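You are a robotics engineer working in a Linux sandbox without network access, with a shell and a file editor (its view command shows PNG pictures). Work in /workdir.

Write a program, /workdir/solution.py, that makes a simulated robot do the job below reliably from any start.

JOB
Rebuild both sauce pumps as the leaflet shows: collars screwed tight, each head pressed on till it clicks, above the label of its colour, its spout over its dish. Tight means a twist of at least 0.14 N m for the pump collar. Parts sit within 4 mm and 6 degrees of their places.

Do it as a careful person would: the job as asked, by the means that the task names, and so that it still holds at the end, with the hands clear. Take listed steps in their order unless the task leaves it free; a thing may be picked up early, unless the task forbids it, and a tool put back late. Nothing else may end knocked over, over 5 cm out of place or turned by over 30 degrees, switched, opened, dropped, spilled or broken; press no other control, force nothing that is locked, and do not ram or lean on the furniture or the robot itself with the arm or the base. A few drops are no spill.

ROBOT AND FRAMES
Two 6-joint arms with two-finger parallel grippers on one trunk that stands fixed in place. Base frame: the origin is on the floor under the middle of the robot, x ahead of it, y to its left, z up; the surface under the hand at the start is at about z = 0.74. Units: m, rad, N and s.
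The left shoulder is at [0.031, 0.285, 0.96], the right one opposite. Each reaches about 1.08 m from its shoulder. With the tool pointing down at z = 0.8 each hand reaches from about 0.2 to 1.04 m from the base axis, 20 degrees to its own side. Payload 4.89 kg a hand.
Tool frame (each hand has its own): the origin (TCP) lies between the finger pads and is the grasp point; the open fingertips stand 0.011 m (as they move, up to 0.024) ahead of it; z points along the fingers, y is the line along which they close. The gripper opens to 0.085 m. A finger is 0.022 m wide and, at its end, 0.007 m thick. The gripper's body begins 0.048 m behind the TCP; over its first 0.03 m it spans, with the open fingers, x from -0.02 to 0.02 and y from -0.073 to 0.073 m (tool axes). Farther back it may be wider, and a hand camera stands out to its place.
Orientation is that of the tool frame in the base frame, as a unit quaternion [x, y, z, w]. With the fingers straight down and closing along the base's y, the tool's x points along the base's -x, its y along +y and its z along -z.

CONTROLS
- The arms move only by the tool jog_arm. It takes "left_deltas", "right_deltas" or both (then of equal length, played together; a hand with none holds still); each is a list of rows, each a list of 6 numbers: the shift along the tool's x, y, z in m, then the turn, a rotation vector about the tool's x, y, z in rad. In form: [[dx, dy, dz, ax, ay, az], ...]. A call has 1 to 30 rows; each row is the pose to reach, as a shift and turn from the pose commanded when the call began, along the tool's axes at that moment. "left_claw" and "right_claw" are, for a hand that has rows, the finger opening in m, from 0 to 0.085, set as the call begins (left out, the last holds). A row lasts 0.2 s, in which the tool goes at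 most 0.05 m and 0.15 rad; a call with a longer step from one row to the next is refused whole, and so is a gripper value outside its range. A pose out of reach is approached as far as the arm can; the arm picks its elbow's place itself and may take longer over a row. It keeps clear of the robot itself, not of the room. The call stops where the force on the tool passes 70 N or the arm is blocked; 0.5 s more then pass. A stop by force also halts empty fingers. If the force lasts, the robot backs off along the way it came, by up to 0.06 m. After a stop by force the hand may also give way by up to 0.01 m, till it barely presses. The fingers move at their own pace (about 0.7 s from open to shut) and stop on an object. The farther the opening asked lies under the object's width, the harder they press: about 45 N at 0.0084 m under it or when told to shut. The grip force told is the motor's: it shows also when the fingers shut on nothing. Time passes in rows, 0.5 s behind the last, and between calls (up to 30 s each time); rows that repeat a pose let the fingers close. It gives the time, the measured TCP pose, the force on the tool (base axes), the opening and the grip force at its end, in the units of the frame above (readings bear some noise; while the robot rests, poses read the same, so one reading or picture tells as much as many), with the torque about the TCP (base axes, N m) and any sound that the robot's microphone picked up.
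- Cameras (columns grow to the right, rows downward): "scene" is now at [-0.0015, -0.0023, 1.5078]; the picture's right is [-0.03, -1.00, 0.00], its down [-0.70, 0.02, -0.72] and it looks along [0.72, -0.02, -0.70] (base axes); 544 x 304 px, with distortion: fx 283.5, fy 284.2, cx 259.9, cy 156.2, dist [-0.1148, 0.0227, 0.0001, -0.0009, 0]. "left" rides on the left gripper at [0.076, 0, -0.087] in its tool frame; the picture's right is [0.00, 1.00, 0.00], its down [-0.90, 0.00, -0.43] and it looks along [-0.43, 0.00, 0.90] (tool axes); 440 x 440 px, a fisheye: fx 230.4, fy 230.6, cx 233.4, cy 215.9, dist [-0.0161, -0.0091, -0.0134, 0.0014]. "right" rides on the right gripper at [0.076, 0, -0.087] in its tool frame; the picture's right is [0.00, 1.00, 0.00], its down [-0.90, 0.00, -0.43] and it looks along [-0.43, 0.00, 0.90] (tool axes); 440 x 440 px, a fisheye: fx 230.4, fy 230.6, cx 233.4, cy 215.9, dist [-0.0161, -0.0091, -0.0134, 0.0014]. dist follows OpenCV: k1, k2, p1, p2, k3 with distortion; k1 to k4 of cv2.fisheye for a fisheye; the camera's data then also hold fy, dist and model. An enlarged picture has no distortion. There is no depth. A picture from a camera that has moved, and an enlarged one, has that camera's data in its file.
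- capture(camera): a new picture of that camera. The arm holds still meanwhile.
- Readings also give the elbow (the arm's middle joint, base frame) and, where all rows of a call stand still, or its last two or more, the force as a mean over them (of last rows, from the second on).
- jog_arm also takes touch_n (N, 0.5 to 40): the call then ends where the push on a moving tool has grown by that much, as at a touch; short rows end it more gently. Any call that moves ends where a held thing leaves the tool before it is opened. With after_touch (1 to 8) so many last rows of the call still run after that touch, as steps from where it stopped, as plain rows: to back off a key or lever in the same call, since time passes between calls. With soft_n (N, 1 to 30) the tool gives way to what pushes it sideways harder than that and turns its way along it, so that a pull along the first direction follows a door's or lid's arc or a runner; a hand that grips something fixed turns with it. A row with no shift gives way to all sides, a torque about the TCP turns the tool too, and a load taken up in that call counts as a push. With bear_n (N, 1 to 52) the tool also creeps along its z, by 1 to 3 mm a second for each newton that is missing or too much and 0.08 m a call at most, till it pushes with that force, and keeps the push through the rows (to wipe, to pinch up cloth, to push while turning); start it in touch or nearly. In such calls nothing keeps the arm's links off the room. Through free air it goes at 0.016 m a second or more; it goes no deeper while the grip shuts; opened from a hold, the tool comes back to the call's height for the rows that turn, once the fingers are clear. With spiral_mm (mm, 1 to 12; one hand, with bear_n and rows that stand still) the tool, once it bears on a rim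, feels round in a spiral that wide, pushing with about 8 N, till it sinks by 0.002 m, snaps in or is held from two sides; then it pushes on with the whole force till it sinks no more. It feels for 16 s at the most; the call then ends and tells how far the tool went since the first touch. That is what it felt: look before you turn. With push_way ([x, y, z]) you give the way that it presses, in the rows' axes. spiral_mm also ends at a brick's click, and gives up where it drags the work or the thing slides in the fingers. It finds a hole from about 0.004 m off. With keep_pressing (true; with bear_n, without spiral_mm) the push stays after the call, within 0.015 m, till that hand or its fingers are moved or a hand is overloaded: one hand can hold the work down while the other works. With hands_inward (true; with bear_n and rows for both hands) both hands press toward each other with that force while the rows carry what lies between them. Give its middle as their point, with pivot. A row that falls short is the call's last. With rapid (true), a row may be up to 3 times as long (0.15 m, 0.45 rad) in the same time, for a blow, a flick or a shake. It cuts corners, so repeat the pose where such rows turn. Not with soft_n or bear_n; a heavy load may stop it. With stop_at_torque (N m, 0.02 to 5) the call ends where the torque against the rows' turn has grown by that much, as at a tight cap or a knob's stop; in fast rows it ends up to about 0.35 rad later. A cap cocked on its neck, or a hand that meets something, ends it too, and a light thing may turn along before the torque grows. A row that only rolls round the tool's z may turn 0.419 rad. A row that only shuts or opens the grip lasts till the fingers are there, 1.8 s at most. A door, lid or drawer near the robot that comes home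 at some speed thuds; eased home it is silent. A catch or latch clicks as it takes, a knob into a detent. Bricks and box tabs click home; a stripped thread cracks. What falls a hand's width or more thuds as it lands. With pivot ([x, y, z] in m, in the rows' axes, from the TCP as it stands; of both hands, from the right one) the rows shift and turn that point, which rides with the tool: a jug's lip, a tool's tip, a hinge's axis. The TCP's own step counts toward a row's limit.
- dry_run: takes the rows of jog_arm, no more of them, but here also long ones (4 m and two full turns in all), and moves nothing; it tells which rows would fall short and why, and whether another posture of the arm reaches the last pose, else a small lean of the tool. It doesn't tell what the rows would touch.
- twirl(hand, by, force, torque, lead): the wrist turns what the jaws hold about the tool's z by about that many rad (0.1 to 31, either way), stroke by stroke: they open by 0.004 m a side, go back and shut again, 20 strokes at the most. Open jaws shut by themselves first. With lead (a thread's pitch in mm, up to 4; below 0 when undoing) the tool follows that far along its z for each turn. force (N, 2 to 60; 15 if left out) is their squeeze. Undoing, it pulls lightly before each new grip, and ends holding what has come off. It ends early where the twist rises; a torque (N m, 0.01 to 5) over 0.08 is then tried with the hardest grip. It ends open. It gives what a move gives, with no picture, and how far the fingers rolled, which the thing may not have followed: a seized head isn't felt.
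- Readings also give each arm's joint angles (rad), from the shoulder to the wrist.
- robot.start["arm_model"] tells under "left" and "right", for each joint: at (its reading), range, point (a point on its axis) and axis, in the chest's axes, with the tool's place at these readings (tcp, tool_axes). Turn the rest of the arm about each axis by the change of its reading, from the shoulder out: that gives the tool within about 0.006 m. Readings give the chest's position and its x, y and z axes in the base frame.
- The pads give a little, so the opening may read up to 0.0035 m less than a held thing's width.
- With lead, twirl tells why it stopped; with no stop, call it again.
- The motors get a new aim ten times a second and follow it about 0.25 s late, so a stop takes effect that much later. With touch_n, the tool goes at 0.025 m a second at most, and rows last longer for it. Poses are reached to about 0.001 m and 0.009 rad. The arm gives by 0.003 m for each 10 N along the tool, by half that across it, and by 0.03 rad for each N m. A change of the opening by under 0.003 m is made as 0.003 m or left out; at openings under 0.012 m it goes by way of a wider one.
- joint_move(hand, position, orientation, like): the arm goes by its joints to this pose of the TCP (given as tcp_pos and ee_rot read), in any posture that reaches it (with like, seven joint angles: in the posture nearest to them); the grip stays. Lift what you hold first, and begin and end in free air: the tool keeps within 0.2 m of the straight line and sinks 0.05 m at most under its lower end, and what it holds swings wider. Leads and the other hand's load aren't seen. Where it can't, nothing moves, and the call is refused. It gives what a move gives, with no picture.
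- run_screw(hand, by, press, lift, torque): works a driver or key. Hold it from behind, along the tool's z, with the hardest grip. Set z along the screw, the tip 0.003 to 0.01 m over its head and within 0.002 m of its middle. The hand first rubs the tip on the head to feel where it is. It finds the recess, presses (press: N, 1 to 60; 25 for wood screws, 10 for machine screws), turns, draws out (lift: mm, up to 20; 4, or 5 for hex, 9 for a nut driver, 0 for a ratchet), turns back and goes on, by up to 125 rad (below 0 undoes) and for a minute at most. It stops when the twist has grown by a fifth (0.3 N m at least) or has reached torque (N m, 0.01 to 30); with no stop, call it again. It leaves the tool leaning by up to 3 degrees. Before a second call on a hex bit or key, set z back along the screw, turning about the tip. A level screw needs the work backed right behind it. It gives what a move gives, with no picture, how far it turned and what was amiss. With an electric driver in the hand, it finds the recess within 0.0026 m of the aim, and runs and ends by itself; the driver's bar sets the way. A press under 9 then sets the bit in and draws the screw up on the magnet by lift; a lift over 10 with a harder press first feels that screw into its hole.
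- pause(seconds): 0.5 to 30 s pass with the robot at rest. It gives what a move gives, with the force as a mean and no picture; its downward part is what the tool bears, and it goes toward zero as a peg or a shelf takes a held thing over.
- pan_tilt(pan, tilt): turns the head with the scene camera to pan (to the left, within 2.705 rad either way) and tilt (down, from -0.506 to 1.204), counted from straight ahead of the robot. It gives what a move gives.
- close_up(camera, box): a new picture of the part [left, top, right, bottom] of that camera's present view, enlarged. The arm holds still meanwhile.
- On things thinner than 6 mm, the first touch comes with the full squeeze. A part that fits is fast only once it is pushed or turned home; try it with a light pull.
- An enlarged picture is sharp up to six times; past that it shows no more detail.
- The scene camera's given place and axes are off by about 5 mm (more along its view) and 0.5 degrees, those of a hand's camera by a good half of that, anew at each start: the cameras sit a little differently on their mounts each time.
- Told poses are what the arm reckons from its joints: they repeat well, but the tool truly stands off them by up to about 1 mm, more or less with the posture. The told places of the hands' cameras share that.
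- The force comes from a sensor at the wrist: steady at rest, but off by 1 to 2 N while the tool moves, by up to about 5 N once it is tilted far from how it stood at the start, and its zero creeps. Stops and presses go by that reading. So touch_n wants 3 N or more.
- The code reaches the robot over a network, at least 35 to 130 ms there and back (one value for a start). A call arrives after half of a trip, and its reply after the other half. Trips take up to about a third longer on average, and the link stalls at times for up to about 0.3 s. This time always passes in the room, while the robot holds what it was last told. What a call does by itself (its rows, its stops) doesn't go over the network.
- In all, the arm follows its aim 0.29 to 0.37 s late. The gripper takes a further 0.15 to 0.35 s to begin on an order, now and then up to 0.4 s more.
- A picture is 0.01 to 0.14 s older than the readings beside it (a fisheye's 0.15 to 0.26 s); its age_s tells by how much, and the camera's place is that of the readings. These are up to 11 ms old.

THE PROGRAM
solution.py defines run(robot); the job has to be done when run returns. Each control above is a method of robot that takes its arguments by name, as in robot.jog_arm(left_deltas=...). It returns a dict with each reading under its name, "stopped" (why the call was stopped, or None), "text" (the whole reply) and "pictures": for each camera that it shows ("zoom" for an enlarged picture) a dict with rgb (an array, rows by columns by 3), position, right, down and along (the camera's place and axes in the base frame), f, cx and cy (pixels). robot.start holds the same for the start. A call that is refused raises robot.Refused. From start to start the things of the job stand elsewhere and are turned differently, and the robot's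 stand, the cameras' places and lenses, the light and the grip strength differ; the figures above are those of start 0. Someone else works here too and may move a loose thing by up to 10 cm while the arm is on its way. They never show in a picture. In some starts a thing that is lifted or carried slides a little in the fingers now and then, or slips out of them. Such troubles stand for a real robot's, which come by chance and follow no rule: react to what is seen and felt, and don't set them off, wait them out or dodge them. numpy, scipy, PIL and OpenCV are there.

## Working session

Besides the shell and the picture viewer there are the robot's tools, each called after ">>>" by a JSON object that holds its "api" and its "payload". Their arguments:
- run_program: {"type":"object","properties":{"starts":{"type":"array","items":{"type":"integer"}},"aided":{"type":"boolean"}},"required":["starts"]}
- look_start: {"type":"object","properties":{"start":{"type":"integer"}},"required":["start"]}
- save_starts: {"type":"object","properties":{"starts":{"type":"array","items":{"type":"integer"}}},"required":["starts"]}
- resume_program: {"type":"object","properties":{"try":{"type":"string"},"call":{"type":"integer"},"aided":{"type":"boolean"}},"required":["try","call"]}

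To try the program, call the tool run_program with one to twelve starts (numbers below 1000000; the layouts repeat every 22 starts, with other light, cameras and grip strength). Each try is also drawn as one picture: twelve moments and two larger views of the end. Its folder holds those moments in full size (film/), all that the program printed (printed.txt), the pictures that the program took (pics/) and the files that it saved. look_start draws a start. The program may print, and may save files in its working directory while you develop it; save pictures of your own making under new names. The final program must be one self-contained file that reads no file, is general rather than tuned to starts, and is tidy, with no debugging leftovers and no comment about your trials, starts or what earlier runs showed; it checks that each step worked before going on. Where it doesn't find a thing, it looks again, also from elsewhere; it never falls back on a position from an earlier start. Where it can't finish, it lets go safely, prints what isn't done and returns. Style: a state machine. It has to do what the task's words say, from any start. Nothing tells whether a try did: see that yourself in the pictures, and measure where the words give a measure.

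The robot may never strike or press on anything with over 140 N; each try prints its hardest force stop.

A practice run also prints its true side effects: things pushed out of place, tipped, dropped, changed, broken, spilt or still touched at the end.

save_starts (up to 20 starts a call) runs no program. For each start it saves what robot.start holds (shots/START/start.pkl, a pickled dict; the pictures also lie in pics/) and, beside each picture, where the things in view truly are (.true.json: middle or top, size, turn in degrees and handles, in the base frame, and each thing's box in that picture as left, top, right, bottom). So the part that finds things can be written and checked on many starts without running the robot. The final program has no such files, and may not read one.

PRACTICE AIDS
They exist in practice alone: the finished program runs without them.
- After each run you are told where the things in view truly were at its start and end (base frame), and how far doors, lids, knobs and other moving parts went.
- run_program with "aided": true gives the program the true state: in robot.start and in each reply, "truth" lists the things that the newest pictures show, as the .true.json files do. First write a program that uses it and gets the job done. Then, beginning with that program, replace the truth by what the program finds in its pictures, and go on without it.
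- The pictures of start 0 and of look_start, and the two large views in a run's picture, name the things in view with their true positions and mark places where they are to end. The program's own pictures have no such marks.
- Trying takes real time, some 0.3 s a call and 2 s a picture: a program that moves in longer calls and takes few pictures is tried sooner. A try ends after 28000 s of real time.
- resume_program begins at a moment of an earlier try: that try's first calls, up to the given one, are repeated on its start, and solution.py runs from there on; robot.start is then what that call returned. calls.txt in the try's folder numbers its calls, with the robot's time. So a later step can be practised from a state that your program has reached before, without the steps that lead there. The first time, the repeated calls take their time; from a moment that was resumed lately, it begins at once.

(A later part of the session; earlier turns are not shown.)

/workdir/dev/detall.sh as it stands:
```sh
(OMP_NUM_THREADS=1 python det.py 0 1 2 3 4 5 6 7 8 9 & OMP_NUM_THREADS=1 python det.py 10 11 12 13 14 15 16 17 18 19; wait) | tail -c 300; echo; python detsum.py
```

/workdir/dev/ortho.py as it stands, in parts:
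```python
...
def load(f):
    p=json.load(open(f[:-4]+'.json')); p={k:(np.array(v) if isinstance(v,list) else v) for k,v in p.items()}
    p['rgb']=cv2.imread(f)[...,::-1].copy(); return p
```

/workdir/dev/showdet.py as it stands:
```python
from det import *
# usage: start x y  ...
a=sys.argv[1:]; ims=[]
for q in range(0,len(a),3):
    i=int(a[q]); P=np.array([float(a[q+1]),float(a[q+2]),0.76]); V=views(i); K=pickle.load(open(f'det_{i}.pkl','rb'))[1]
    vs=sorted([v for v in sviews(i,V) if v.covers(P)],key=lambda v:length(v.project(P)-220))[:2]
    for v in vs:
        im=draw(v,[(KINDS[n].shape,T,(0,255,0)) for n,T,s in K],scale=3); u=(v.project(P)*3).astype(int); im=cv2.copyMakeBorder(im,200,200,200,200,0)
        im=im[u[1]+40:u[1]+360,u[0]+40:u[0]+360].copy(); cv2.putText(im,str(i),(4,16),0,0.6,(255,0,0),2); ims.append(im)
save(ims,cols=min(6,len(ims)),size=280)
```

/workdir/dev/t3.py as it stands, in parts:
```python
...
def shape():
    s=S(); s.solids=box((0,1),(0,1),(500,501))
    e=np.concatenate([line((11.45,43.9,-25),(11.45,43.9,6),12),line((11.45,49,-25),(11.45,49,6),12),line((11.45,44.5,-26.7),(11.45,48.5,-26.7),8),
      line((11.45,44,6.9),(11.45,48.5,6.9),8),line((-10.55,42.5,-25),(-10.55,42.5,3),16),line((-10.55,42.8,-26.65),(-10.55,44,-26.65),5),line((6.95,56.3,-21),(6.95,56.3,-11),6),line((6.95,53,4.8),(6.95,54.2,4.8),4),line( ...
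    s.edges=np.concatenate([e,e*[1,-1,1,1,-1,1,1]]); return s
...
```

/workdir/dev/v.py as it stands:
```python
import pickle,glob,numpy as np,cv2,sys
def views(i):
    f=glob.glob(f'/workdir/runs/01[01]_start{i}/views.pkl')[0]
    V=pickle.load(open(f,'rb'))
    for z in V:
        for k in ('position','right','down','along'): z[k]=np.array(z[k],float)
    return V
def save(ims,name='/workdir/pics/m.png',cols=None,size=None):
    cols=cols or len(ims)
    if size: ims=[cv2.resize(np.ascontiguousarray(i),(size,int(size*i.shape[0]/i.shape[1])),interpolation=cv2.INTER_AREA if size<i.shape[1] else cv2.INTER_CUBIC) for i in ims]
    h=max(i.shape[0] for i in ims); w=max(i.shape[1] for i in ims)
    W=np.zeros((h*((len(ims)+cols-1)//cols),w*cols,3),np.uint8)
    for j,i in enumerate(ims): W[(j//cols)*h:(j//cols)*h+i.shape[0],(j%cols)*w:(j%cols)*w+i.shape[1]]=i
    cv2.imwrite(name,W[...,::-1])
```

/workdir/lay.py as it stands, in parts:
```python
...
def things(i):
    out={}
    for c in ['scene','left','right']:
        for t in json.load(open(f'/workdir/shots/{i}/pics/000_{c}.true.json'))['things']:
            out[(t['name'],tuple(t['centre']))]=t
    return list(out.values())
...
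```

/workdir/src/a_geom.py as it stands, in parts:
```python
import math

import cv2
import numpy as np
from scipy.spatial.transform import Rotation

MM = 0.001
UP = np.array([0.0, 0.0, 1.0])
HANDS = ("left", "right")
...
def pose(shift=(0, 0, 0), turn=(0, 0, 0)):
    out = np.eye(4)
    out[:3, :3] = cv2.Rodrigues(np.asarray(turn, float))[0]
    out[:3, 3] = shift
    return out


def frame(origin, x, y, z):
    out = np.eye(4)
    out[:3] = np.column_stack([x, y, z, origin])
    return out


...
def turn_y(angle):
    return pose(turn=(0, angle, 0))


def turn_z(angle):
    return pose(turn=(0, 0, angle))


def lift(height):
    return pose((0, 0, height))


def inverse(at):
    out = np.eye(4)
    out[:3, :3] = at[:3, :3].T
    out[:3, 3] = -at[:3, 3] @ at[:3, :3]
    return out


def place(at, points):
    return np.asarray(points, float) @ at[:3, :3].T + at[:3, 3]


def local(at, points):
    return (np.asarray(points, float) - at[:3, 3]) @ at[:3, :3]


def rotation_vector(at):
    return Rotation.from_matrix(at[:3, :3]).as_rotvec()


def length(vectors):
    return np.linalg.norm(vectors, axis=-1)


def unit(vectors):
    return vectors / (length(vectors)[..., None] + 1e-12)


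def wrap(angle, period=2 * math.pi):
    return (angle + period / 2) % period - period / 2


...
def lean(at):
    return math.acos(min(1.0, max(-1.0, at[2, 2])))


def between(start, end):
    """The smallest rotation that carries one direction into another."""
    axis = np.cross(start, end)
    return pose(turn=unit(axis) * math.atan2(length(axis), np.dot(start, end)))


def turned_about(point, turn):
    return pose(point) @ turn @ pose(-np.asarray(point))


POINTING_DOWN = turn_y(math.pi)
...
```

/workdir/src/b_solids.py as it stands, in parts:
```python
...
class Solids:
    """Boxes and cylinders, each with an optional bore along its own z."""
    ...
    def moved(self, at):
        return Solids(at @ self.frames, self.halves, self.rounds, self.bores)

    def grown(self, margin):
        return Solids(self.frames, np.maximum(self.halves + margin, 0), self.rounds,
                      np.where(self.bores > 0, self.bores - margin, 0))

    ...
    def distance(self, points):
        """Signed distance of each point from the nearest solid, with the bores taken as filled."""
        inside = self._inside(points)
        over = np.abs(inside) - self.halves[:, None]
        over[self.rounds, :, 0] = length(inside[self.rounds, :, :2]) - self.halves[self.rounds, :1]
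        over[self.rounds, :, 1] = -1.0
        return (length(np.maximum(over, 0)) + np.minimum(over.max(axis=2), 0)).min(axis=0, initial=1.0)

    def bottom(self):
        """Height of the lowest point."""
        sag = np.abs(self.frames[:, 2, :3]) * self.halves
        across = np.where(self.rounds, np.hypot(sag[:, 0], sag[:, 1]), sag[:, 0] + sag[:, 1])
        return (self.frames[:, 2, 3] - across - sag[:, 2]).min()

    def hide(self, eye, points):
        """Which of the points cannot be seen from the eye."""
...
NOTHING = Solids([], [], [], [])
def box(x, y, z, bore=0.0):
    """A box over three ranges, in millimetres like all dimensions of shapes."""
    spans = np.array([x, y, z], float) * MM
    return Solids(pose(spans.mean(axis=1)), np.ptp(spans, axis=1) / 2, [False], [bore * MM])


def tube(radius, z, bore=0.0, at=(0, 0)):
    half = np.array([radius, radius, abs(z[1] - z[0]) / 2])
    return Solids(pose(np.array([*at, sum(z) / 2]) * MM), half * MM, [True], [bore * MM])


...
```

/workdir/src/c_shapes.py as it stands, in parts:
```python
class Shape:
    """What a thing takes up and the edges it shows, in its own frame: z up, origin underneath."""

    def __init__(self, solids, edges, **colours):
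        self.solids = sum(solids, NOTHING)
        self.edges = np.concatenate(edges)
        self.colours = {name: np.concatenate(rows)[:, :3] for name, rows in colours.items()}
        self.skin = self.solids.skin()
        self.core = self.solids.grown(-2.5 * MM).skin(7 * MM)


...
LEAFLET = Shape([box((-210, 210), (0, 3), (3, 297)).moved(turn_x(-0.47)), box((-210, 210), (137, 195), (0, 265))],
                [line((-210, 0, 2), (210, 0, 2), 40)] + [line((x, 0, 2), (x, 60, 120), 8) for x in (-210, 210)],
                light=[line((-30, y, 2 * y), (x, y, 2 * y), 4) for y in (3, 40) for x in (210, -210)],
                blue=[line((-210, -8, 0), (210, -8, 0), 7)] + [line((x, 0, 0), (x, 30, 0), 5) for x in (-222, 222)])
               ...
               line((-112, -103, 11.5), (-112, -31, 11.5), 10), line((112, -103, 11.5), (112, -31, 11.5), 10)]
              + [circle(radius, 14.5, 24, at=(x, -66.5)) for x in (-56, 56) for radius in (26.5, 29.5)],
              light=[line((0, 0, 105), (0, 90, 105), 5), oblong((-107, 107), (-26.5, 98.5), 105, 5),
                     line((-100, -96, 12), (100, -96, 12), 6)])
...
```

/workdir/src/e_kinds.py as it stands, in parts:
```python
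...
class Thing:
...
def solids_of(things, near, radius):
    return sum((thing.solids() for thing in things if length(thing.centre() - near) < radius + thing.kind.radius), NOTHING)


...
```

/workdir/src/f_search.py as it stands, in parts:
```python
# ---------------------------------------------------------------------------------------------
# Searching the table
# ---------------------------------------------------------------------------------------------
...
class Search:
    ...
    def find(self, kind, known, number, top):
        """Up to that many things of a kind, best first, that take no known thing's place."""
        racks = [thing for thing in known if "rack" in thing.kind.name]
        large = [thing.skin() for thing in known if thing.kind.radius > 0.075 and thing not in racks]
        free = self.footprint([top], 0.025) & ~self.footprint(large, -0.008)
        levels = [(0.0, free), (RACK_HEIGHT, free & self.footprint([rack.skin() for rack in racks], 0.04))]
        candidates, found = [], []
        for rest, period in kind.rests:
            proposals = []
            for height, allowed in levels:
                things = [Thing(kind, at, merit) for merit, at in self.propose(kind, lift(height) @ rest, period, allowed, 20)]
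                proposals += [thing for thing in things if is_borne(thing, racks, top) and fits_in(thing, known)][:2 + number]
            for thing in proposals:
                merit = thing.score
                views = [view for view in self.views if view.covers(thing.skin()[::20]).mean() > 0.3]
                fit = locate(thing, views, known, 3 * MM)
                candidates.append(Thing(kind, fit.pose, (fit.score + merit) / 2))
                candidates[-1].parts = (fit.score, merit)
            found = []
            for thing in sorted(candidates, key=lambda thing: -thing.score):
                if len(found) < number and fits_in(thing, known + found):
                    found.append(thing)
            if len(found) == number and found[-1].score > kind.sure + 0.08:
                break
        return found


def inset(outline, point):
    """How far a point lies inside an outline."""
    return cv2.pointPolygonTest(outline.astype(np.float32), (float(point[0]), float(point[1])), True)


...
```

```bash
cd /workdir
grep -h -o "stopped[^|]\{0,140\}" runs/00[789]*/printed.txt 2>/dev/null | sort | uniq -c | sort -rn | head -8; ls runs | head -40 | tr '\n' ' '; grep -n "twirl\|bear_n\|touch_n" dev/ex4.py dev/ex5.py dev/base.py | cut -c1-220; grep -h -i "twist\|snap" runs/00[789]*/printed.txt | cut -c1-420 | head -8
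```

```text
      2 stopped in row 6 (right hand): the force on the tool changed by as much as was asked; the commanded pose now lies on the row's line, as far along a
      2 stopped in row 5 (right hand): the force on the tool changed by as much as was asked; the commanded pose now lies on the row's line, as far along a
      2 stopped in row 3 (right hand): the force on the tool changed by as much as was asked; the commanded pose now lies on the row's line, as far along a
      2 stopped in row 22 (right hand): the force on the tool changed by as much as was asked; the commanded pose now lies on the row's line, as far along 
      2 stopped in row 15 (right hand): the force on the tool changed by as much as was asked; the commanded pose now lies on the row's line, as far along 
      2 stopped in row 14 (right hand): the force on the tool changed by as much as was asked; the commanded pose now lies on the row's line, as far along 
      2 stopped in row 11 (right hand): the force on the tool changed by as much as was asked; the commanded pose now lies on the row's line, as far along 
      1 stopped: the twist at the wrist rose to the torque asked for']
002_start1 003_start0 004_start1 005_start1 006_start1 007_start1 008_start1 009_start1 009_start2 009_start5 009_start6 010_start0 010_start1 010_start2 010_start3 010_start4 010_start5 010_start6 010_start7 010_start8 010_start9 011_start10 011_start11 011_start12 011_start13 011_start14 011_start15 011_start16 011_start17 011_start18 011_start19 dev/ex4.py:24:        r=b.go(h,g-[0,0,extra],R,step=0.005,touch_n=touch); st('down want %s'%np.round(g,4))
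dev/ex4.py:52:        r=b.call('twirl',hand=h,by=12,force=15,torque=0.25,lead=3); st('twirl',r)
dev/ex5.py:25:    b.go(h,g-[0,0,0.04],R,step=0.003,touch_n=4); st('touch')
twirl 223.2 [0.8438, -0.1935, 0.8978] [-1.1, 0.0, 1.4] [-0.01, -0.18, -0.03] 0.0616 0.0 the twist at the wrist rose to the torque asked for ['fingers rolled: 3.683', 'strokes: 4', 'stopped: the twist at the wrist rose to the torque asked for']
press 55.7 267.7 [0.8433, -0.1916, 0.9638] [-1.9, -0.4, 26.2] [-0.11, -0.2, -0.02] 0.0396 47.1 ['heard: snap']
```

```bash
cd /workdir && python - <<'E'
s=open('src/a_geom.py').read()
s=s.replace("import math\n\nimport cv2\nimport numpy as np\nfrom scipy.spatial.transform import Rotation\n","import enum\nimport functools\nimport itertools\nimport math\nfrom collections import Counter\nfrom typing import NamedTuple\n\nimport cv2\nimport numpy as np\nfrom scipy.spatial import cKDTree\nfrom scipy.spatial.transform import Rotation\n")
a=s.index("# ---------------------------------------------------------------------------------------------\n# Arm kinematics")
open('src/a_geom.py','w').write(s[:a].rstrip()+"\n")
s=open('src/b_solids.py').read()
s=s.replace('''    def bottom(self):''','''    def gap(self, points, limit):
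        """The least distance from the points, or the limit if none comes nearer."""
        centre = self.frames[:, :3, 3]
        extent = (np.abs(self.frames[:, :3, :3]) * self.halves[:, None]).sum(axis=2) + limit
        for axis in (2, 1, 0):
            values = points[:, axis]
            points = points[(values > (centre - extent)[:, axis].min()) & (values < (centre + extent)[:, axis].max())]
        near = (np.abs(points - centre[:, None]) < extent[:, None]).all(axis=2)
        which = near.any(axis=1)
        close = Solids(self.frames[which], self.halves[which], self.rounds[which], self.bores[which])
        return close.distance(points[near.any(axis=0)]).min(initial=limit)

    def bottom(self):''')
open('src/b_solids.py','w').write(s)
s=open('src/c_shapes.py').read()
s=s.replace("def __init__(self, solids, edges, **colours):","def __init__(self, solids, edges, spacing=4 * MM, **colours):").replace("self.skin = self.solids.skin()","self.skin = self.solids.skin(spacing)").replace(".skin(7 * MM)",".skin(2 * spacing)")
s=s.replace("for x in (-210, 210)],\n                light=","for x in (-210, 210)],\n                spacing=12 * MM, light=").replace("for radius in (26.5, 29.5)],\n              light=","for radius in (26.5, 29.5)],\n              spacing=6 * MM, light=")
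open('src/c_shapes.py','w').write(s)
s=open('src/f_search.py').read()
s=s.replace("thing.skin()[::20]","thing.skin()[::7]")
open('src/f_search.py','w').write(s)
E
cat > src/c_zgripper.py <<'E'
# ---------------------------------------------------------------------------------------------
# The robot's body
# ---------------------------------------------------------------------------------------------

WIDE_OPEN = 0.085
CAMERA_PITCH = math.asin(0.43)
CAMERA = pose((0.076, 0, -0.087)) @ turn_y(-CAMERA_PITCH) @ turn_z(math.pi / 2)
CAMERA_BODY = box((35, 112), (-26, 26), (-140, -76))

PAD_EDGES = np.concatenate([
    line((11.45, 43.9, -25), (11.45, 43.9, 6), 12), line((11.45, 49, -25), (11.45, 49, 6), 12),
    line((11.45, 44.5, -26.7), (11.45, 48.5, -26.7), 8), line((11.45, 44, 6.9), (11.45, 48.5, 6.9), 8),
    line((-10.55, 42.5, -25), (-10.55, 42.5, 3), 16), line((-10.55, 42.8, -26.65), (-10.55, 44, -26.65), 5),
    line((6.95, 56.3, -21), (6.95, 56.3, -11), 6), line((6.95, 53, 4.8), (6.95, 54.2, 4.8), 4),
    line((6.95, 45, -26.65), (6.95, 48, -26.65), 5)])
OPEN_PADS = Shape([tube(38, (-120, -80))], [PAD_EDGES, PAD_EDGES * [1, -1, 1, 1, -1, 1, 1]])


def fingertips(opening):
    """How far the fingertips stand ahead of the tool point."""
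    return math.sqrt(0.0571 ** 2 - (opening / 2 - 0.0052) ** 2) - 0.0327


@functools.lru_cache(maxsize=64)
def gripper(opening):
    """The hand without its camera, in the tool frame."""
    half, tip = opening / 2 / MM, fingertips(opening) / MM
    solids = [box((-20, 20), (-38, 38), (-80, -48)), tube(44, (-305, -72)), box((-63, -30), (-28, 28), (-130, -70))]
    for side in (1, -1):
        for x, y, z in (((-11, 11), (half, half + 7), (tip - 38, tip)),
                        ((-8, 8), (half + 7, half + 14), (tip - 38, tip - 5)),
                        ((-20, 20), (half + 1, half + 15), (tip - 52, tip - 35)),
                        ((-20, 20), (max(0.0, half / 2 - 4), 55 + half / 2), (-85, tip - 44))):
            solids.append(box(x, sorted(side * value for value in y), z))
    return sum(solids, NOTHING)


class Arm:
    """Closed-form inverse kinematics, elbow up. The left arm is the right one's mirror image."""

    def __init__(self, model, chest):
        point, axis = np.array(model["point"]), np.array(model["axis"])
        self.mirror = np.array([1.0, math.copysign(1.0, axis[0, 2]), 1.0])
        self.base = point[0] + chest
        self.range = np.array(model["range"])[[0, 1, 3, 4, 5, 6]] + (0.08, -0.08)
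        self.upper = length(np.cross(point[3] - point[1], axis[1]))
        self.fore = length(np.cross(point[4] - point[3], axis[1]))
        self.link = abs((point[6] - point[5]) @ axis[5])
        self.offset = abs((point[5] - point[0]) @ axis[1])
        self.hand = abs((np.array(model["tcp"]) - point[5]) @ axis[6])

    def solve(self, tool):
        """Joint angles for a tool pose. Beyond its reach the arm comes out stretched."""
        x, z = (tool[:3, 0] * self.mirror).tolist(), (tool[:3, 2] * self.mirror).tolist()
        wx, wy, wz = ((tool[:3, 3] - self.base - self.hand * tool[:3, 2]) * self.mirror).tolist()
        pan = math.atan2(wy, wx) - math.asin(self.offset / max(math.hypot(wx, wy), self.offset))
        c, s = math.cos(pan), math.sin(pan)
        bend = math.acos(min(1.0, max(-1.0, c * z[1] - s * z[0])))
        pitch = math.atan2(-c * z[0] - s * z[1], -z[2])
        link = (c * math.cos(pitch), s * math.cos(pitch), -math.sin(pitch))
        out, up = c * wx + s * wy - self.link * math.cos(pitch), wz - self.link * link[2]
        cosine = min(1.0, max(-1.0, (out ** 2 + up ** 2 - self.upper ** 2 - self.fore ** 2) / (2 * self.upper * self.fore)))
        elbow = math.acos(cosine)
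        raised = math.atan2(out, up) - math.atan2(self.fore * math.sin(elbow), self.upper + self.fore * cosine)
        across = (link[1] * z[2] - link[2] * z[1], link[2] * z[0] - link[0] * z[2], link[0] * z[1] - link[1] * z[0])
        roll = math.atan2(sum(a * b for a, b in zip(x, across)), -sum(a * b for a, b in zip(x, link)))
        return pan, raised, elbow, raised + elbow - pitch, bend, roll

    def strain(self, tool, elbow=0.3):
        """How awkward a tool pose is; infinite where the arm cannot or should not take it."""
        joints = self.solve(tool)
        if (not elbow <= joints[2] < 2.6 or not 0.5 < joints[4] < math.pi - 0.5 or tool[1, 3] * self.mirror[1] > 0.36
                or not all(low < angle < high for angle, (low, high) in zip(joints, self.range.tolist()))):
            return math.inf
        return max(0.0, 0.7 - joints[2]) + 0.03 * abs(joints[5]) + max(0.0, abs(joints[5]) - 2.6)

    def links(self, tool):
        """The wrist and the forearm."""
        pan, raised, elbow, flex = self.solve(tool)[:4]
        out = np.array([math.cos(pan), math.sin(pan), 0.0]) * self.mirror
        aside = np.array([-math.sin(pan), math.cos(pan), 0.0]) * self.mirror
        link = out * math.cos(raised + elbow - flex) - UP * math.sin(raised + elbow - flex)
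        fore = out * math.sin(raised + elbow) + UP * math.cos(raised + elbow)
        middle = tool[:3, 3] - self.hand * tool[:3, 2] - self.link * link
        frames = [frame(middle + 0.05 * link, aside, np.cross(link, aside), link),
                  frame(middle - 0.07 * aside, link, np.cross(aside, link), aside),
                  frame(middle - self.offset * aside - self.fore / 2 * fore, aside, np.cross(fore, aside), fore)]
        return Solids(frames, [(0.045, 0.045, 0.11), (0.048, 0.048, 0.125), (0.052, 0.052, self.fore / 2)], [True] * 3, [0] * 3)

    def line(self, start, goal, step=0.044, turn=0.135):
        """Poses along a straight move, rolled the way that keeps the last joint in its range."""
        swing = between(start[:3, 2], goal[:3, 2])
        swung = swing @ start
        swung[:3, 3] = goal[:3, 3]
        first = self.solve(start)[5]
        roll = (self.solve(goal)[5] - first - wrap(self.solve(swung)[5] - first)) * self.mirror[1]
        swing = rotation_vector(swing)
        count = max(1, math.ceil(max(length(goal[:3, 3] - start[:3, 3]) / step, math.hypot(length(swing), roll) / turn)))
        poses = []
        for share in np.arange(1, count + 1) / count:
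            poses.append(pose(turn=swing * share) @ start @ turn_z(roll * share))
            poses[-1][:3, 3] = start[:3, 3] * (1 - share) + goal[:3, 3] * share
        return poses
E
cat > src/g_plan.py <<'E'
# ---------------------------------------------------------------------------------------------
# How the parts are held and where they go
# ---------------------------------------------------------------------------------------------

class Grip(NamedTuple):
    """A place to hold a thing, in millimetres: the point between the pads, the width there, how
    far the fingertips pass that point, and the directions that the hand may face."""
    point: tuple
    width: float
    bite: float
    spins: tuple = tuple(np.arange(24) * FULL / 24)
    cost: float = 0.0


ACROSS_Y, ACROSS_X = (0.0, HALF), (QUARTER, -QUARTER)
HEAD_GRIPS = [Grip((0, 0, 38), 40, 7), Grip((0, 0, 41.5), 40, 5, cost=0.3)]
GRIPS = {
    "stand": [Grip((0, y, 94), 20, 12, ACROSS_X) for y in (10, 36, 62)]
    + [Grip((x, y, 94), 9, 12, ACROSS_Y, 0.3) for x in (-56, -36, 36, 56) for y in (-26.5, 98.5)]
    + [Grip((x, y, 94), 10, 12, ACROSS_X, 0.3) for x in (-107, 107) for y in (15, 45)],
    "dish": [Grip((0, 0, 15), 52, 9)],
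    "lid": [Grip((0, 0, 19.5), 48, 6.5, ACROSS_Y)] + [Grip((0, y, 19.5), 40, 6.5, ACROSS_X, 1.5) for y in (-21.5, 21.5)],
    "barrel": [Grip((0, 0, 110), 30, 12), Grip((0, 0, 114), 30, 8, cost=0.15)],
    "ball": [Grip((0, 0, 8), 16, 5.5)],
    "spring": [Grip((0, 0, 41), 22.5, 9)],
    "piston": [Grip((0, 0, 75), 12, 13)],
    "collar": [Grip((0, 0, 10.5), 42, 7)],
    "red head": HEAD_GRIPS,
    "cream head": HEAD_GRIPS,
}
FINGER_ROOM = 12 * MM
STAND_OFF = 0.05
RIM = 143 * MM


class Grasp:
    """A tool pose in a thing's frame: a grip, turned about the thing's axis and pitched about the closing line."""

    def __init__(self, kind, grip, spin, pitch, bite, slide):
        self.kind, self.pitch, self.width = kind, pitch, grip.width * MM
        self.opening = self.width + FINGER_ROOM
        self.pivot = pose(np.multiply(grip.point, MM)) @ turn_z(spin)
        self.tool = self.pivot @ turn_y(pitch) @ POINTING_DOWN @ pose((slide * MM, 0, bite * MM - fingertips(self.width)))
        self.cost = grip.cost + 1.6 * abs(pitch) + 0.05 * abs(slide) + 0.1 * (grip.bite - bite)

    @functools.cached_property
    def fits(self):
        """Whether the fingers meet the thing with their pads alone."""
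        skin = local(self.tool, self.kind.shape.skin)
        return gripper(self.opening).gap(skin, 2 * MM) > 1.5 * MM and gripper(self.width + 2 * MM).gap(skin, 2 * MM) > 0.2 * MM


@functools.lru_cache(maxsize=None)
def grasps(kind):
    pitches = [0.0] + [sign * pitch for pitch in (0.17, 0.35, 0.52, 0.7, 0.87, 1.05) for sign in (1, -1)]
    if len(kind.rests) > 1:
        pitches += [sign * pitch for pitch in (1.3, 1.57, 1.9, 2.2) for sign in (1, -1)]
    found = [Grasp(kind, grip, spin, pitch, bite, slide) for grip in GRIPS[kind.name] for spin in grip.spins for pitch in pitches
             for bite, slide in [(grip.bite, 0), (grip.bite, 5), (grip.bite, -5), (4, 6), (4, -6)][:5 if pitch else 1]]
    return sorted(found, key=lambda grasp: grasp.cost)


class Seat:
    """Where a part belongs on the stand, in millimetres.

    The entry is the height at which the part comes in from above. The guide is the seat whose
    part shows the way in; without one the stand does.
    """

    def __init__(self, step, name, side, y, height, entry, guide=None):
        self.step, self.kind, self.side, self.guide = step, KINDS[name], side, guide
        self.offset = pose(np.array([56 * side, y, height]) * MM)
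        self.height, self.entry = TABLE + height * MM, TABLE + entry * MM
        self.part, self.fastened = None, False

    def __str__(self):
        return f"{self.kind.name} of the {'brava' if self.side > 0 else 'alioli'} pump"


def pump_seats(side):
    """One pump's seats, numbered by the leaflet's steps."""
    lid = Seat(3, "lid", side, 36, 98, 105)
    barrel = Seat(4, "barrel", side, 36, 21, 124, lid)
    piston = Seat(7, "piston", side, 36, 95, 143, barrel)
    return [Seat(2, "dish", side, -66.5, 12, 105), lid, barrel, Seat(5, "ball", side, 36, 27, 143, barrel),
            Seat(6, "spring", side, 36, 45, 143, barrel), piston, Seat(8, "collar", side, 36, 138, 184, piston),
            Seat(9, "red head" if side > 0 else "cream head", side, 36, 170, 184, piston)]


class World:
    """What is known of the table top and the things on it."""

    def __init__(self):
        self.things, self.top = [], None
        self.seats = sorted(pump_seats(-1) + pump_seats(1), key=lambda seat: seat.step)

    @property
    def stand(self):
        return next(thing for thing in self.things if thing.kind.name == "stand")

    def seated(self):
        return [seat.part for seat in self.seats if seat.part]

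    def loose(self):
        return [thing for thing in self.things if thing.kind.name in GRIPS and thing not in [self.stand, *self.seated()]]

    def others(self, *without):
        return [thing for thing in self.things if thing not in without]

    def cloud(self, *without):
        return np.concatenate([thing.skin() for thing in self.others(*without)] + [np.zeros((0, 3))])

    def move_stand(self, at):
        change = at @ inverse(self.stand.pose)
        for thing in [self.stand, *self.seated()]:
            thing.pose = change @ thing.pose


# ---------------------------------------------------------------------------------------------
# Planning
# ---------------------------------------------------------------------------------------------

class Plan(NamedTuple):
    """Take a thing from where it is to a goal pose: in a seat, or else on the table."""
    cost: float
    thing: Thing
    hand: str
    grasp: Grasp
    goal: np.ndarray
    seat: Seat = None


def backed(tool, distance=STAND_OFF):
    return tool @ lift(-distance)


def at_height(at, height):
    return lift(height - at[2, 3]) @ at


def headings(kind, period):
    return [turn_z(angle) for angle in np.arange(0, FULL - 0.01, period or FULL / 24)]


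def let_go_height(seat, goal, tool, width):
    """The seat's height, unless the fingers have to stop above the barrel's rim."""
    if seat.guide is None or seat.guide.kind.name != "barrel":
        return seat.height
    return max(seat.height, TABLE + RIM + 2 * MM + goal[2, 3] - gripper(width).moved(tool).bottom())


class Planner:
    """Chooses grasps, places and routes that the arms can reach and that keep clear of things."""

    def __init__(self, world, arms):
        self.world, self.arms = world, arms

    def gap(self, hand, tool, body, cloud, limit):
        return (body.moved(tool) + self.arms[hand].links(tool)).gap(cloud, limit)

    def crowding(self, hand, tools, opening, cloud):
        """A cost for passing near things; infinite for touching them."""
        gap = 8 * MM
        for tool in tools:
            gap = min(gap, self.gap(hand, tool, gripper(opening) + CAMERA_BODY, cloud, gap))
            if gap < 1.4 * MM:
                return math.inf
        return 1.5 * (1 - gap / (8 * MM)) ** 2

    def stop_cost(self, hand, grasp, tool, floor, rise, cloud):
        """The cost of standing at a tool pose and of leaving it, both straight up and backwards."""
        if tool[2, 2] > -0.4:
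            return math.inf
        cost = max(self.arms[hand].strain(at) for at in (tool, backed(tool), lift(rise) @ tool))
        if cost == math.inf or (gripper(grasp.width) + CAMERA_BODY).moved(tool).bottom() < floor + MM or not grasp.fits:
            return math.inf
        tools = [tool, backed(tool, STAND_OFF / 2), backed(tool), lift(rise / 2) @ tool, lift(rise) @ tool]
        return cost + 0.5 * max(0.0, 0.8 + tool[2, 2]) + self.crowding(hand, tools, grasp.opening, cloud)

    def picker(self, thing, ignored=()):
        """A remembering cost function for the ways to take hold of a thing."""
        floor = thing.solids().bottom()
        cloud = self.world.cloud(thing, *ignored)
        cloud = cloud[cloud[:, 2] > floor + 2 * MM]
        around = solids_of(self.world.others(thing, *ignored), thing.centre(), 0.15)

        @functools.lru_cache(maxsize=None)
        def cost(hand, grasp):
            tool = thing.pose @ grasp.tool
            total = self.stop_cost(hand, grasp, tool, floor, 0.035, cloud)
            if total < math.inf:
                total += 2 * around.hide((backed(tool) @ CAMERA)[:3, 3], thing.skin()[::25] + 3 * MM * UP).mean()
            return grasp.cost + total
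        return cost

    def carry(self, thing, picker, goals, seat=None, steepest=math.pi, bound=math.inf):
        """The cheapest way to take a thing to one of the goal poses."""
        cloud, known, best = self.world.cloud(thing), {}, None
        for grasp in grasps(thing.kind):
            if grasp.cost + 0.2 >= bound:
                break
            for hand in HANDS if abs(grasp.pitch) <= steepest else ():
                for goal in goals if picker(hand, grasp) + 0.1 < bound else ():
                    tool = goal @ grasp.tool
                    key = hand, (np.round(tool, 4) + 0.0).tobytes()
                    if key not in known:
                        drop = let_go_height(seat, goal, tool, grasp.width) - goal[2, 3] if seat else 0.0
                        rise = seat.entry + 0.012 - goal[2, 3] - drop if seat else 0.035
                        known[key] = self.stop_cost(hand, grasp, lift(drop) @ tool, TABLE, rise, cloud)
                    if picker(hand, grasp) + known[key] < bound:
                        bound = picker(hand, grasp) + known[key]
                        best = Plan(bound, thing, hand, grasp, goal, seat)
        return best

    def to_seat(self, part, picker, seat, bound=math.inf):
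        goals = [self.world.stand.pose @ seat.offset @ turn for turn in headings(part.kind, part.kind.period)]
        return self.carry(part, picker, goals, seat, 0.4 if seat.kind.name in ("dish", "collar") else 0.55, bound)

    def spots(self, part, keep_clear):
        """Free places on the table, the roomiest and most central first."""
        grid = np.array([(x, y) for x in np.arange(0.56, 0.95, 0.015) for y in np.arange(-0.62, 0.62, 0.015)])
        room = cKDTree(np.concatenate([self.world.cloud(part), *keep_clear])[:, :2]).query(grid)[0]
        edge = np.array([inset(self.world.top, point) for point in grid])
        cost = (np.maximum(0.075 - room, 0) * 25 + np.maximum(0.07 - edge, 0) * 10 + np.abs(grid[:, 1]) * 1.5
                + np.maximum(grid[:, 0] - 0.7, 0) * 4)
        chosen = []
        for index in np.argsort(cost):
            if room[index] > 0.036 and edge[index] > 0.035 and all(length(grid[index] - spot) > 0.06 for spot in chosen):
                chosen.append(grid[index])
        return chosen[:14]

    def to_table(self, part, picker, keep_clear=(), seats=()):
        """Stand a part on the table, from where it can go to one of the seats; else lay it within easy reach."""
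        cloud = np.concatenate([self.world.cloud(part), *keep_clear])
        standing = [turn for turn in headings(part.kind, ROUND)]
        lying = pose((*-part.centre()[:2], -part.solids().bottom())) @ part.pose
        lying = [turn_z(math.pi + angle - math.atan2(lying[1, 2], lying[0, 2])) @ lying for angle in (0, 0.5, -0.5, 1, -1)]
        for rests in [standing] + [lying] * (lean(part.pose) > 0.5):
            for spot in self.spots(part, keep_clear):
                goals = [goal for goal in (pose((*spot, TABLE)) @ rest for rest in rests)
                         if part.shape.solids.moved(goal).gap(cloud, 0.012) >= 0.012
                         and inset(self.world.top, place(goal, part.kind.centre)) > 0.03]
                plan = self.carry(part, picker, goals)
                if plan and (rests is lying or not seats or self.leads_on(plan, seats)):
                    return plan
        return None

    def leads_on(self, plan, seats):
        part, before = plan.thing, plan.thing.pose
        part.pose = plan.goal
        picker = self.picker(part)
        onward = any(self.to_seat(part, picker, seat, 3.0) for seat in seats)
        part.pose = before
        return onward

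    def covers(self, part):
        """The loose things that hang over a part."""
        lifted = [part.solids().moved(lift(height)).grown(-MM) for height in (0.01, 0.025, 0.04)]
        return [other for other in self.world.loose() if other is not part
                and min(solids.gap(other.skin(), MM) for solids in lifted) < 0]

    def clear_away(self, parts, keep_clear):
        for part in parts:
            plan = None if self.covers(part) else self.to_table(part, self.picker(part), keep_clear)
            if plan:
                return plan
        covering = [other for part in parts for other in self.covers(part) if other not in parts]
        return self.clear_away(covering + parts, keep_clear) if covering else None

    def next_move(self, seats):
        """The best move towards filling one of the seats: direct, by way of the table, or clearing the way."""
        parts = [part for part in self.world.loose() if any(seat.kind is part.kind for seat in seats)]
        for part in parts:
            if part.kind.name == "spring" and part.pose[:3, 2] @ unit(part.centre() * (1, 1, 0)) > 0.3:
                part.pose = part.pose @ turned_about(part.kind.centre, turn_y(HALF))
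        pickers = {part: self.picker(part) for part in parts if not self.covers(part)}
        best = None
        for (part, picker), seat in itertools.product(pickers.items(), seats):
            if seat.kind is part.kind:
                best = self.to_seat(part, picker, seat, best.cost if best else 4.0) or best
        for part, picker in pickers.items():
            best = best or self.to_table(part, picker, seats=[seat for seat in seats if seat.kind is part.kind])
        for part in parts:
            near = [other for other in self.world.loose() if other is not part
                    and part.solids().gap(other.skin(), 0.1) < 0.1]
            near.sort(key=lambda other: (other not in self.covers(part), part.solids().gap(other.skin(), 0.1)))
            best = best or self.clear_away(near, [part.skin() + (dx, dy, 0) for dx in (-0.04, 0.04) for dy in (-0.04, 0.04)])
        return best

    def works_at(self, stand):
        """Whether some hand can point straight down at each dish and pump of a stand."""
        stops = [(side * 56 * MM, y * MM, z * MM) for side in (1, -1) for y, z in ((-66.5, 145), (36, 232))]
        return all(any(arm.strain(pose(point) @ POINTING_DOWN, 0.36) < math.inf for arm in self.arms.values())
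                   for point in place(stand, stops))

    def stand_move(self):
        """The shortest slide that brings the stand within reach, or first the removal of a part in its way."""
        stand, loose = self.world.stand, self.world.loose()
        block = box((-112, 112), (-103, 103), (0, 105))
        fixed = self.world.cloud(stand, *loose, *self.world.seated())
        shifts = [np.array([x, y, 0.0]) for x in np.arange(-0.24, 0.01, 0.01) for y in np.arange(-0.2, 0.201, 0.01)]
        options = []
        for shift in [shift for shift in sorted(shifts, key=length) if self.works_at(pose(shift) @ stand.pose)][:160:2]:
            swept = sum((block.moved(pose(shift * share) @ stand.pose) for share in (0.2, 0.4, 0.6, 0.8, 1)), NOTHING)
            if swept.gap(fixed, 0.01) >= min(0.01, block.moved(stand.pose).gap(fixed, 0.01)):
                blockers = [part for part in loose
                            if swept.gap(part.skin(), 0.012) < min(0.012, block.moved(stand.pose).gap(part.skin(), 0.012))]
                options.append((length(shift) + 0.03 * len(blockers), shift, swept, blockers))
        picker = self.picker(stand)
        for _, shift, swept, blockers in sorted(options, key=lambda option: option[0])[:12]:
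            def pull_cost(hand, grasp):
                lever = np.cross(place(stand.pose, grasp.pivot[:3, 3] - (0, 0.02, 0)) - stand.pose[:3, 3], unit(shift))[2]
                return picker(hand, grasp) + 15 * abs(lever)
            plan = (self.clear_away(blockers, [swept.grown(0.02).skin(0.015)]) if blockers
                    else self.carry(stand, pull_cost, [pose(shift) @ stand.pose], steepest=0.75))
            if plan:
                return plan
        return None

    def is_clear(self, hand, path, body, cloud, margin):
        return (all(self.arms[hand].strain(tool, 0.2) < math.inf for tool in path)
                and all(self.gap(hand, tool, body, cloud, margin) >= margin and body.moved(tool).bottom() > TABLE + margin
                        for tool in path))

    def route(self, hand, start, goal, body, cloud):
        """Corners of a way to the goal: straight if that is free, else up, across and down."""
        arm = self.arms[hand]
        ends = [min(4 * MM, self.gap(hand, end, body, cloud, 5 * MM) - MM, body.moved(end).bottom() - TABLE - MM)
                for end in (start, goal)]
        span = length(goal[:3, 3] - start[:3, 3]) + 0.1 * length(rotation_vector(inverse(start) @ goal))
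        if self.is_clear(hand, arm.line(start, goal, 0.02), body, cloud, min(0.018, min(ends) + 0.08 * max(0.0, span - 0.03))):
            return [goal]
        for rise, pull in sorted(itertools.product(np.arange(0, 0.3, 0.03), (0, 0.04, 0.09, 0.16)), key=lambda via: via[0] + 2 * via[1]):
            height = max(start[2, 3], goal[2, 3]) + rise
            corners = []
            for end in (start, goal):
                inward = unit((arm.base - end[:3, 3]) * (1, 1, 0))
                corner = at_height(end, height)
                corners.append(pose(inward * pull) @ corner if arm.solve(corner)[2] < 0.8 else corner)
            if (self.is_clear(hand, corners[:1] + arm.line(*corners, 0.03), body, cloud, 0.018)
                    and self.is_clear(hand, arm.line(start, corners[0], 0.015), body, cloud, ends[0])
                    and self.is_clear(hand, arm.line(corners[1], goal, 0.015)[:-1], body, cloud, ends[1])):
                return corners + [goal]
        return None
E
cd dev && cat > mock.py <<'E'
from lib import *
def arms_of(i=0):
    st=pickle.load(open(f'/workdir/shots/{i}/start.pkl','rb'))
    return {h:Arm(st['arm_model'][h],np.array(st['chest position'])) for h in HANDS}
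def world_of(i):
    K=pickle.load(open(f'/workdir/dev/det_{i}.pkl','rb'))[1]; w=World(); w.things=[Thing(KINDS[n],T,s) for n,T,s in K]
    c=(w.things[2].pose[:2,3]+w.things[3].pose[:2,3])/2
    w.top=c+np.array([[-0.22,-0.65],[0.48,-0.65],[0.48,0.65],[-0.22,0.65]]); return w
PARK={h:pose((0.45,s*0.62,1.12))@POINTING_DOWN for h,s in (('left',1),('right',-1))}
def simulate(w,arms):
    P=Planner(w,arms); out=[]; at=dict(PARK); last=None
    for step in range(45):
        open_=[s for s in w.seats if not s.part]
        if not open_: return out,True
        t0=time.time()
        p=P.stand_move() if not w.seated() and not P.works_at(w.stand.pose) else P.next_move([s for s in open_ if s.step==open_[0].step])
        dt=time.time()-t0
        if not p: out.append('NOPLAN:'+open_[0].kind.name+('' if P.works_at(w.stand.pose) else '(stand)')); return out,False
        h,g,th=p.hand,p.grasp,p.thing; tag=''
        if last and last!=h:
            if not P.route(last,at[last],PARK[last],gripper(.06)+CAMERA_BODY,w.cloud()): tag+='!park'
            at[last]=PARK[last]
        last=h; tool=th.pose@g.tool
        if not P.route(h,at[h],backed(tool),gripper(g.opening)+CAMERA_BODY,w.cloud()): tag+='!go'
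        if th is w.stand:
            out.append('STAND%s%.0f/%.0f'%(h[0],*(p.goal[:2,3]-th.pose[:2,3])*1000)+'p%.0f'%math.degrees(g.pitch)+tag); w.move_stand(p.goal); at[h]=backed(p.goal@g.tool); continue
        hover=at_height(p.goal,p.seat.entry+0.012)@g.tool if p.seat else lift(.035)@p.goal@g.tool
        if not P.route(h,lift(.035)@tool,hover,gripper(g.width)+CAMERA_BODY+th.shape.solids.moved(inverse(g.tool)),w.cloud(th)): tag+='!carry'
        th.pose=p.goal; end=p.goal@g.tool
        if p.seat: p.seat.part=th; end=lift(let_go_height(p.seat,p.goal,end,g.width)-p.goal[2,3])@end
        at[h]=backed(end)
        out.append((th.kind.name[:4] if p.seat else '>'+th.kind.name[:4].upper())+h[0]+('%.0f'%math.degrees(g.pitch) if g.pitch else '')+tag+('(%.0fs)'%(time.time()-t0) if time.time()-t0>4 else ''))
    return out,False
if __name__=='__main__':
    arms=arms_of()
    for i in map(int,sys.argv[1:]):
        t0=time.time(); out,ok=simulate(world_of(i),arms); print(i,'OK' if ok else 'FAIL','%.0fs'%(time.time()-t0),' '.join(out),flush=True)
E
export OMP_NUM_THREADS=1; (timeout 280 python mock.py 0 1 2 3 4 & timeout 280 python mock.py 5 6 7 8 9; wait)
```

```text
5 OK 7s STANDl-20/0p0 dishr >RED r dishr lidl lidr-10 barrl-10 barrl-10 ballr balll-10 spril sprir-10 pistl >PISTl-60 pistr colll collr creal red r-10
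0 OK 10s >COLLl-10 STANDr-40/10p0 dishr dishl lidr lidl-10 barrr barrl balll ballr spril sprir pistl pistr-10 collr colll red r creal
6 OK 6s STANDl-40/-10p0 dishr dishr lidl lidr-10 barrl barrr balll ballr sprir-20 spril-30 pistl pistr colll collr-20 red r10 creal-20
1 OK 8s dishl dishr-10 lidr lidr20 barrr-20 barrl-30 ballr balll-10 sprir sprir-10 pistr pistr collr >COLLl collr red r creal-20
7 OK 11s STANDr-10/0p0 dishl dishr lidr lidl-10 barrr barrl ballr balll spril-10 >SPRIl60 sprir-10 pistr pistl-10 collr-10 >CREAl colll creal-10 red r
8 OK 7s >BARRl STANDl-100/-40p-10 dishl dishr-10 lidr lidl10 barrl barrr-10 balll ballr spril sprir-10 pistr pistl-10 colll collr creal red r-10
2 OK 17s >DISHl STANDl-70/-20p0 dishl(5s) dishr-10 lidl lidr-10 barrr barrl-30 ballr balll sprir >SPRIl90 sprir-30 pistr-10 pistl-20 colll colll-20 red l creal
9 OK 7s dishl dishl lidl lidl10 barrl barrr-30 balll ballr-10 spril spril20 pistl pistr-20 colll collr-20 red l creal
3 OK 9s STANDr-30/-10p0 dishl dishr-10 lidr lidl10 barrr-10 barrl-30 ballr balll-10 sprir sprir-10 pistr pistr collr colll-10 red r creal-10
4 OK 7s >LIDl STANDl-50/30p0 dishl dishl lidl lidr-10 barrl-10 barrr-10 balll ballr-10 spril sprir-30 pistl pistr-10 colll colll creal red r-10
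```

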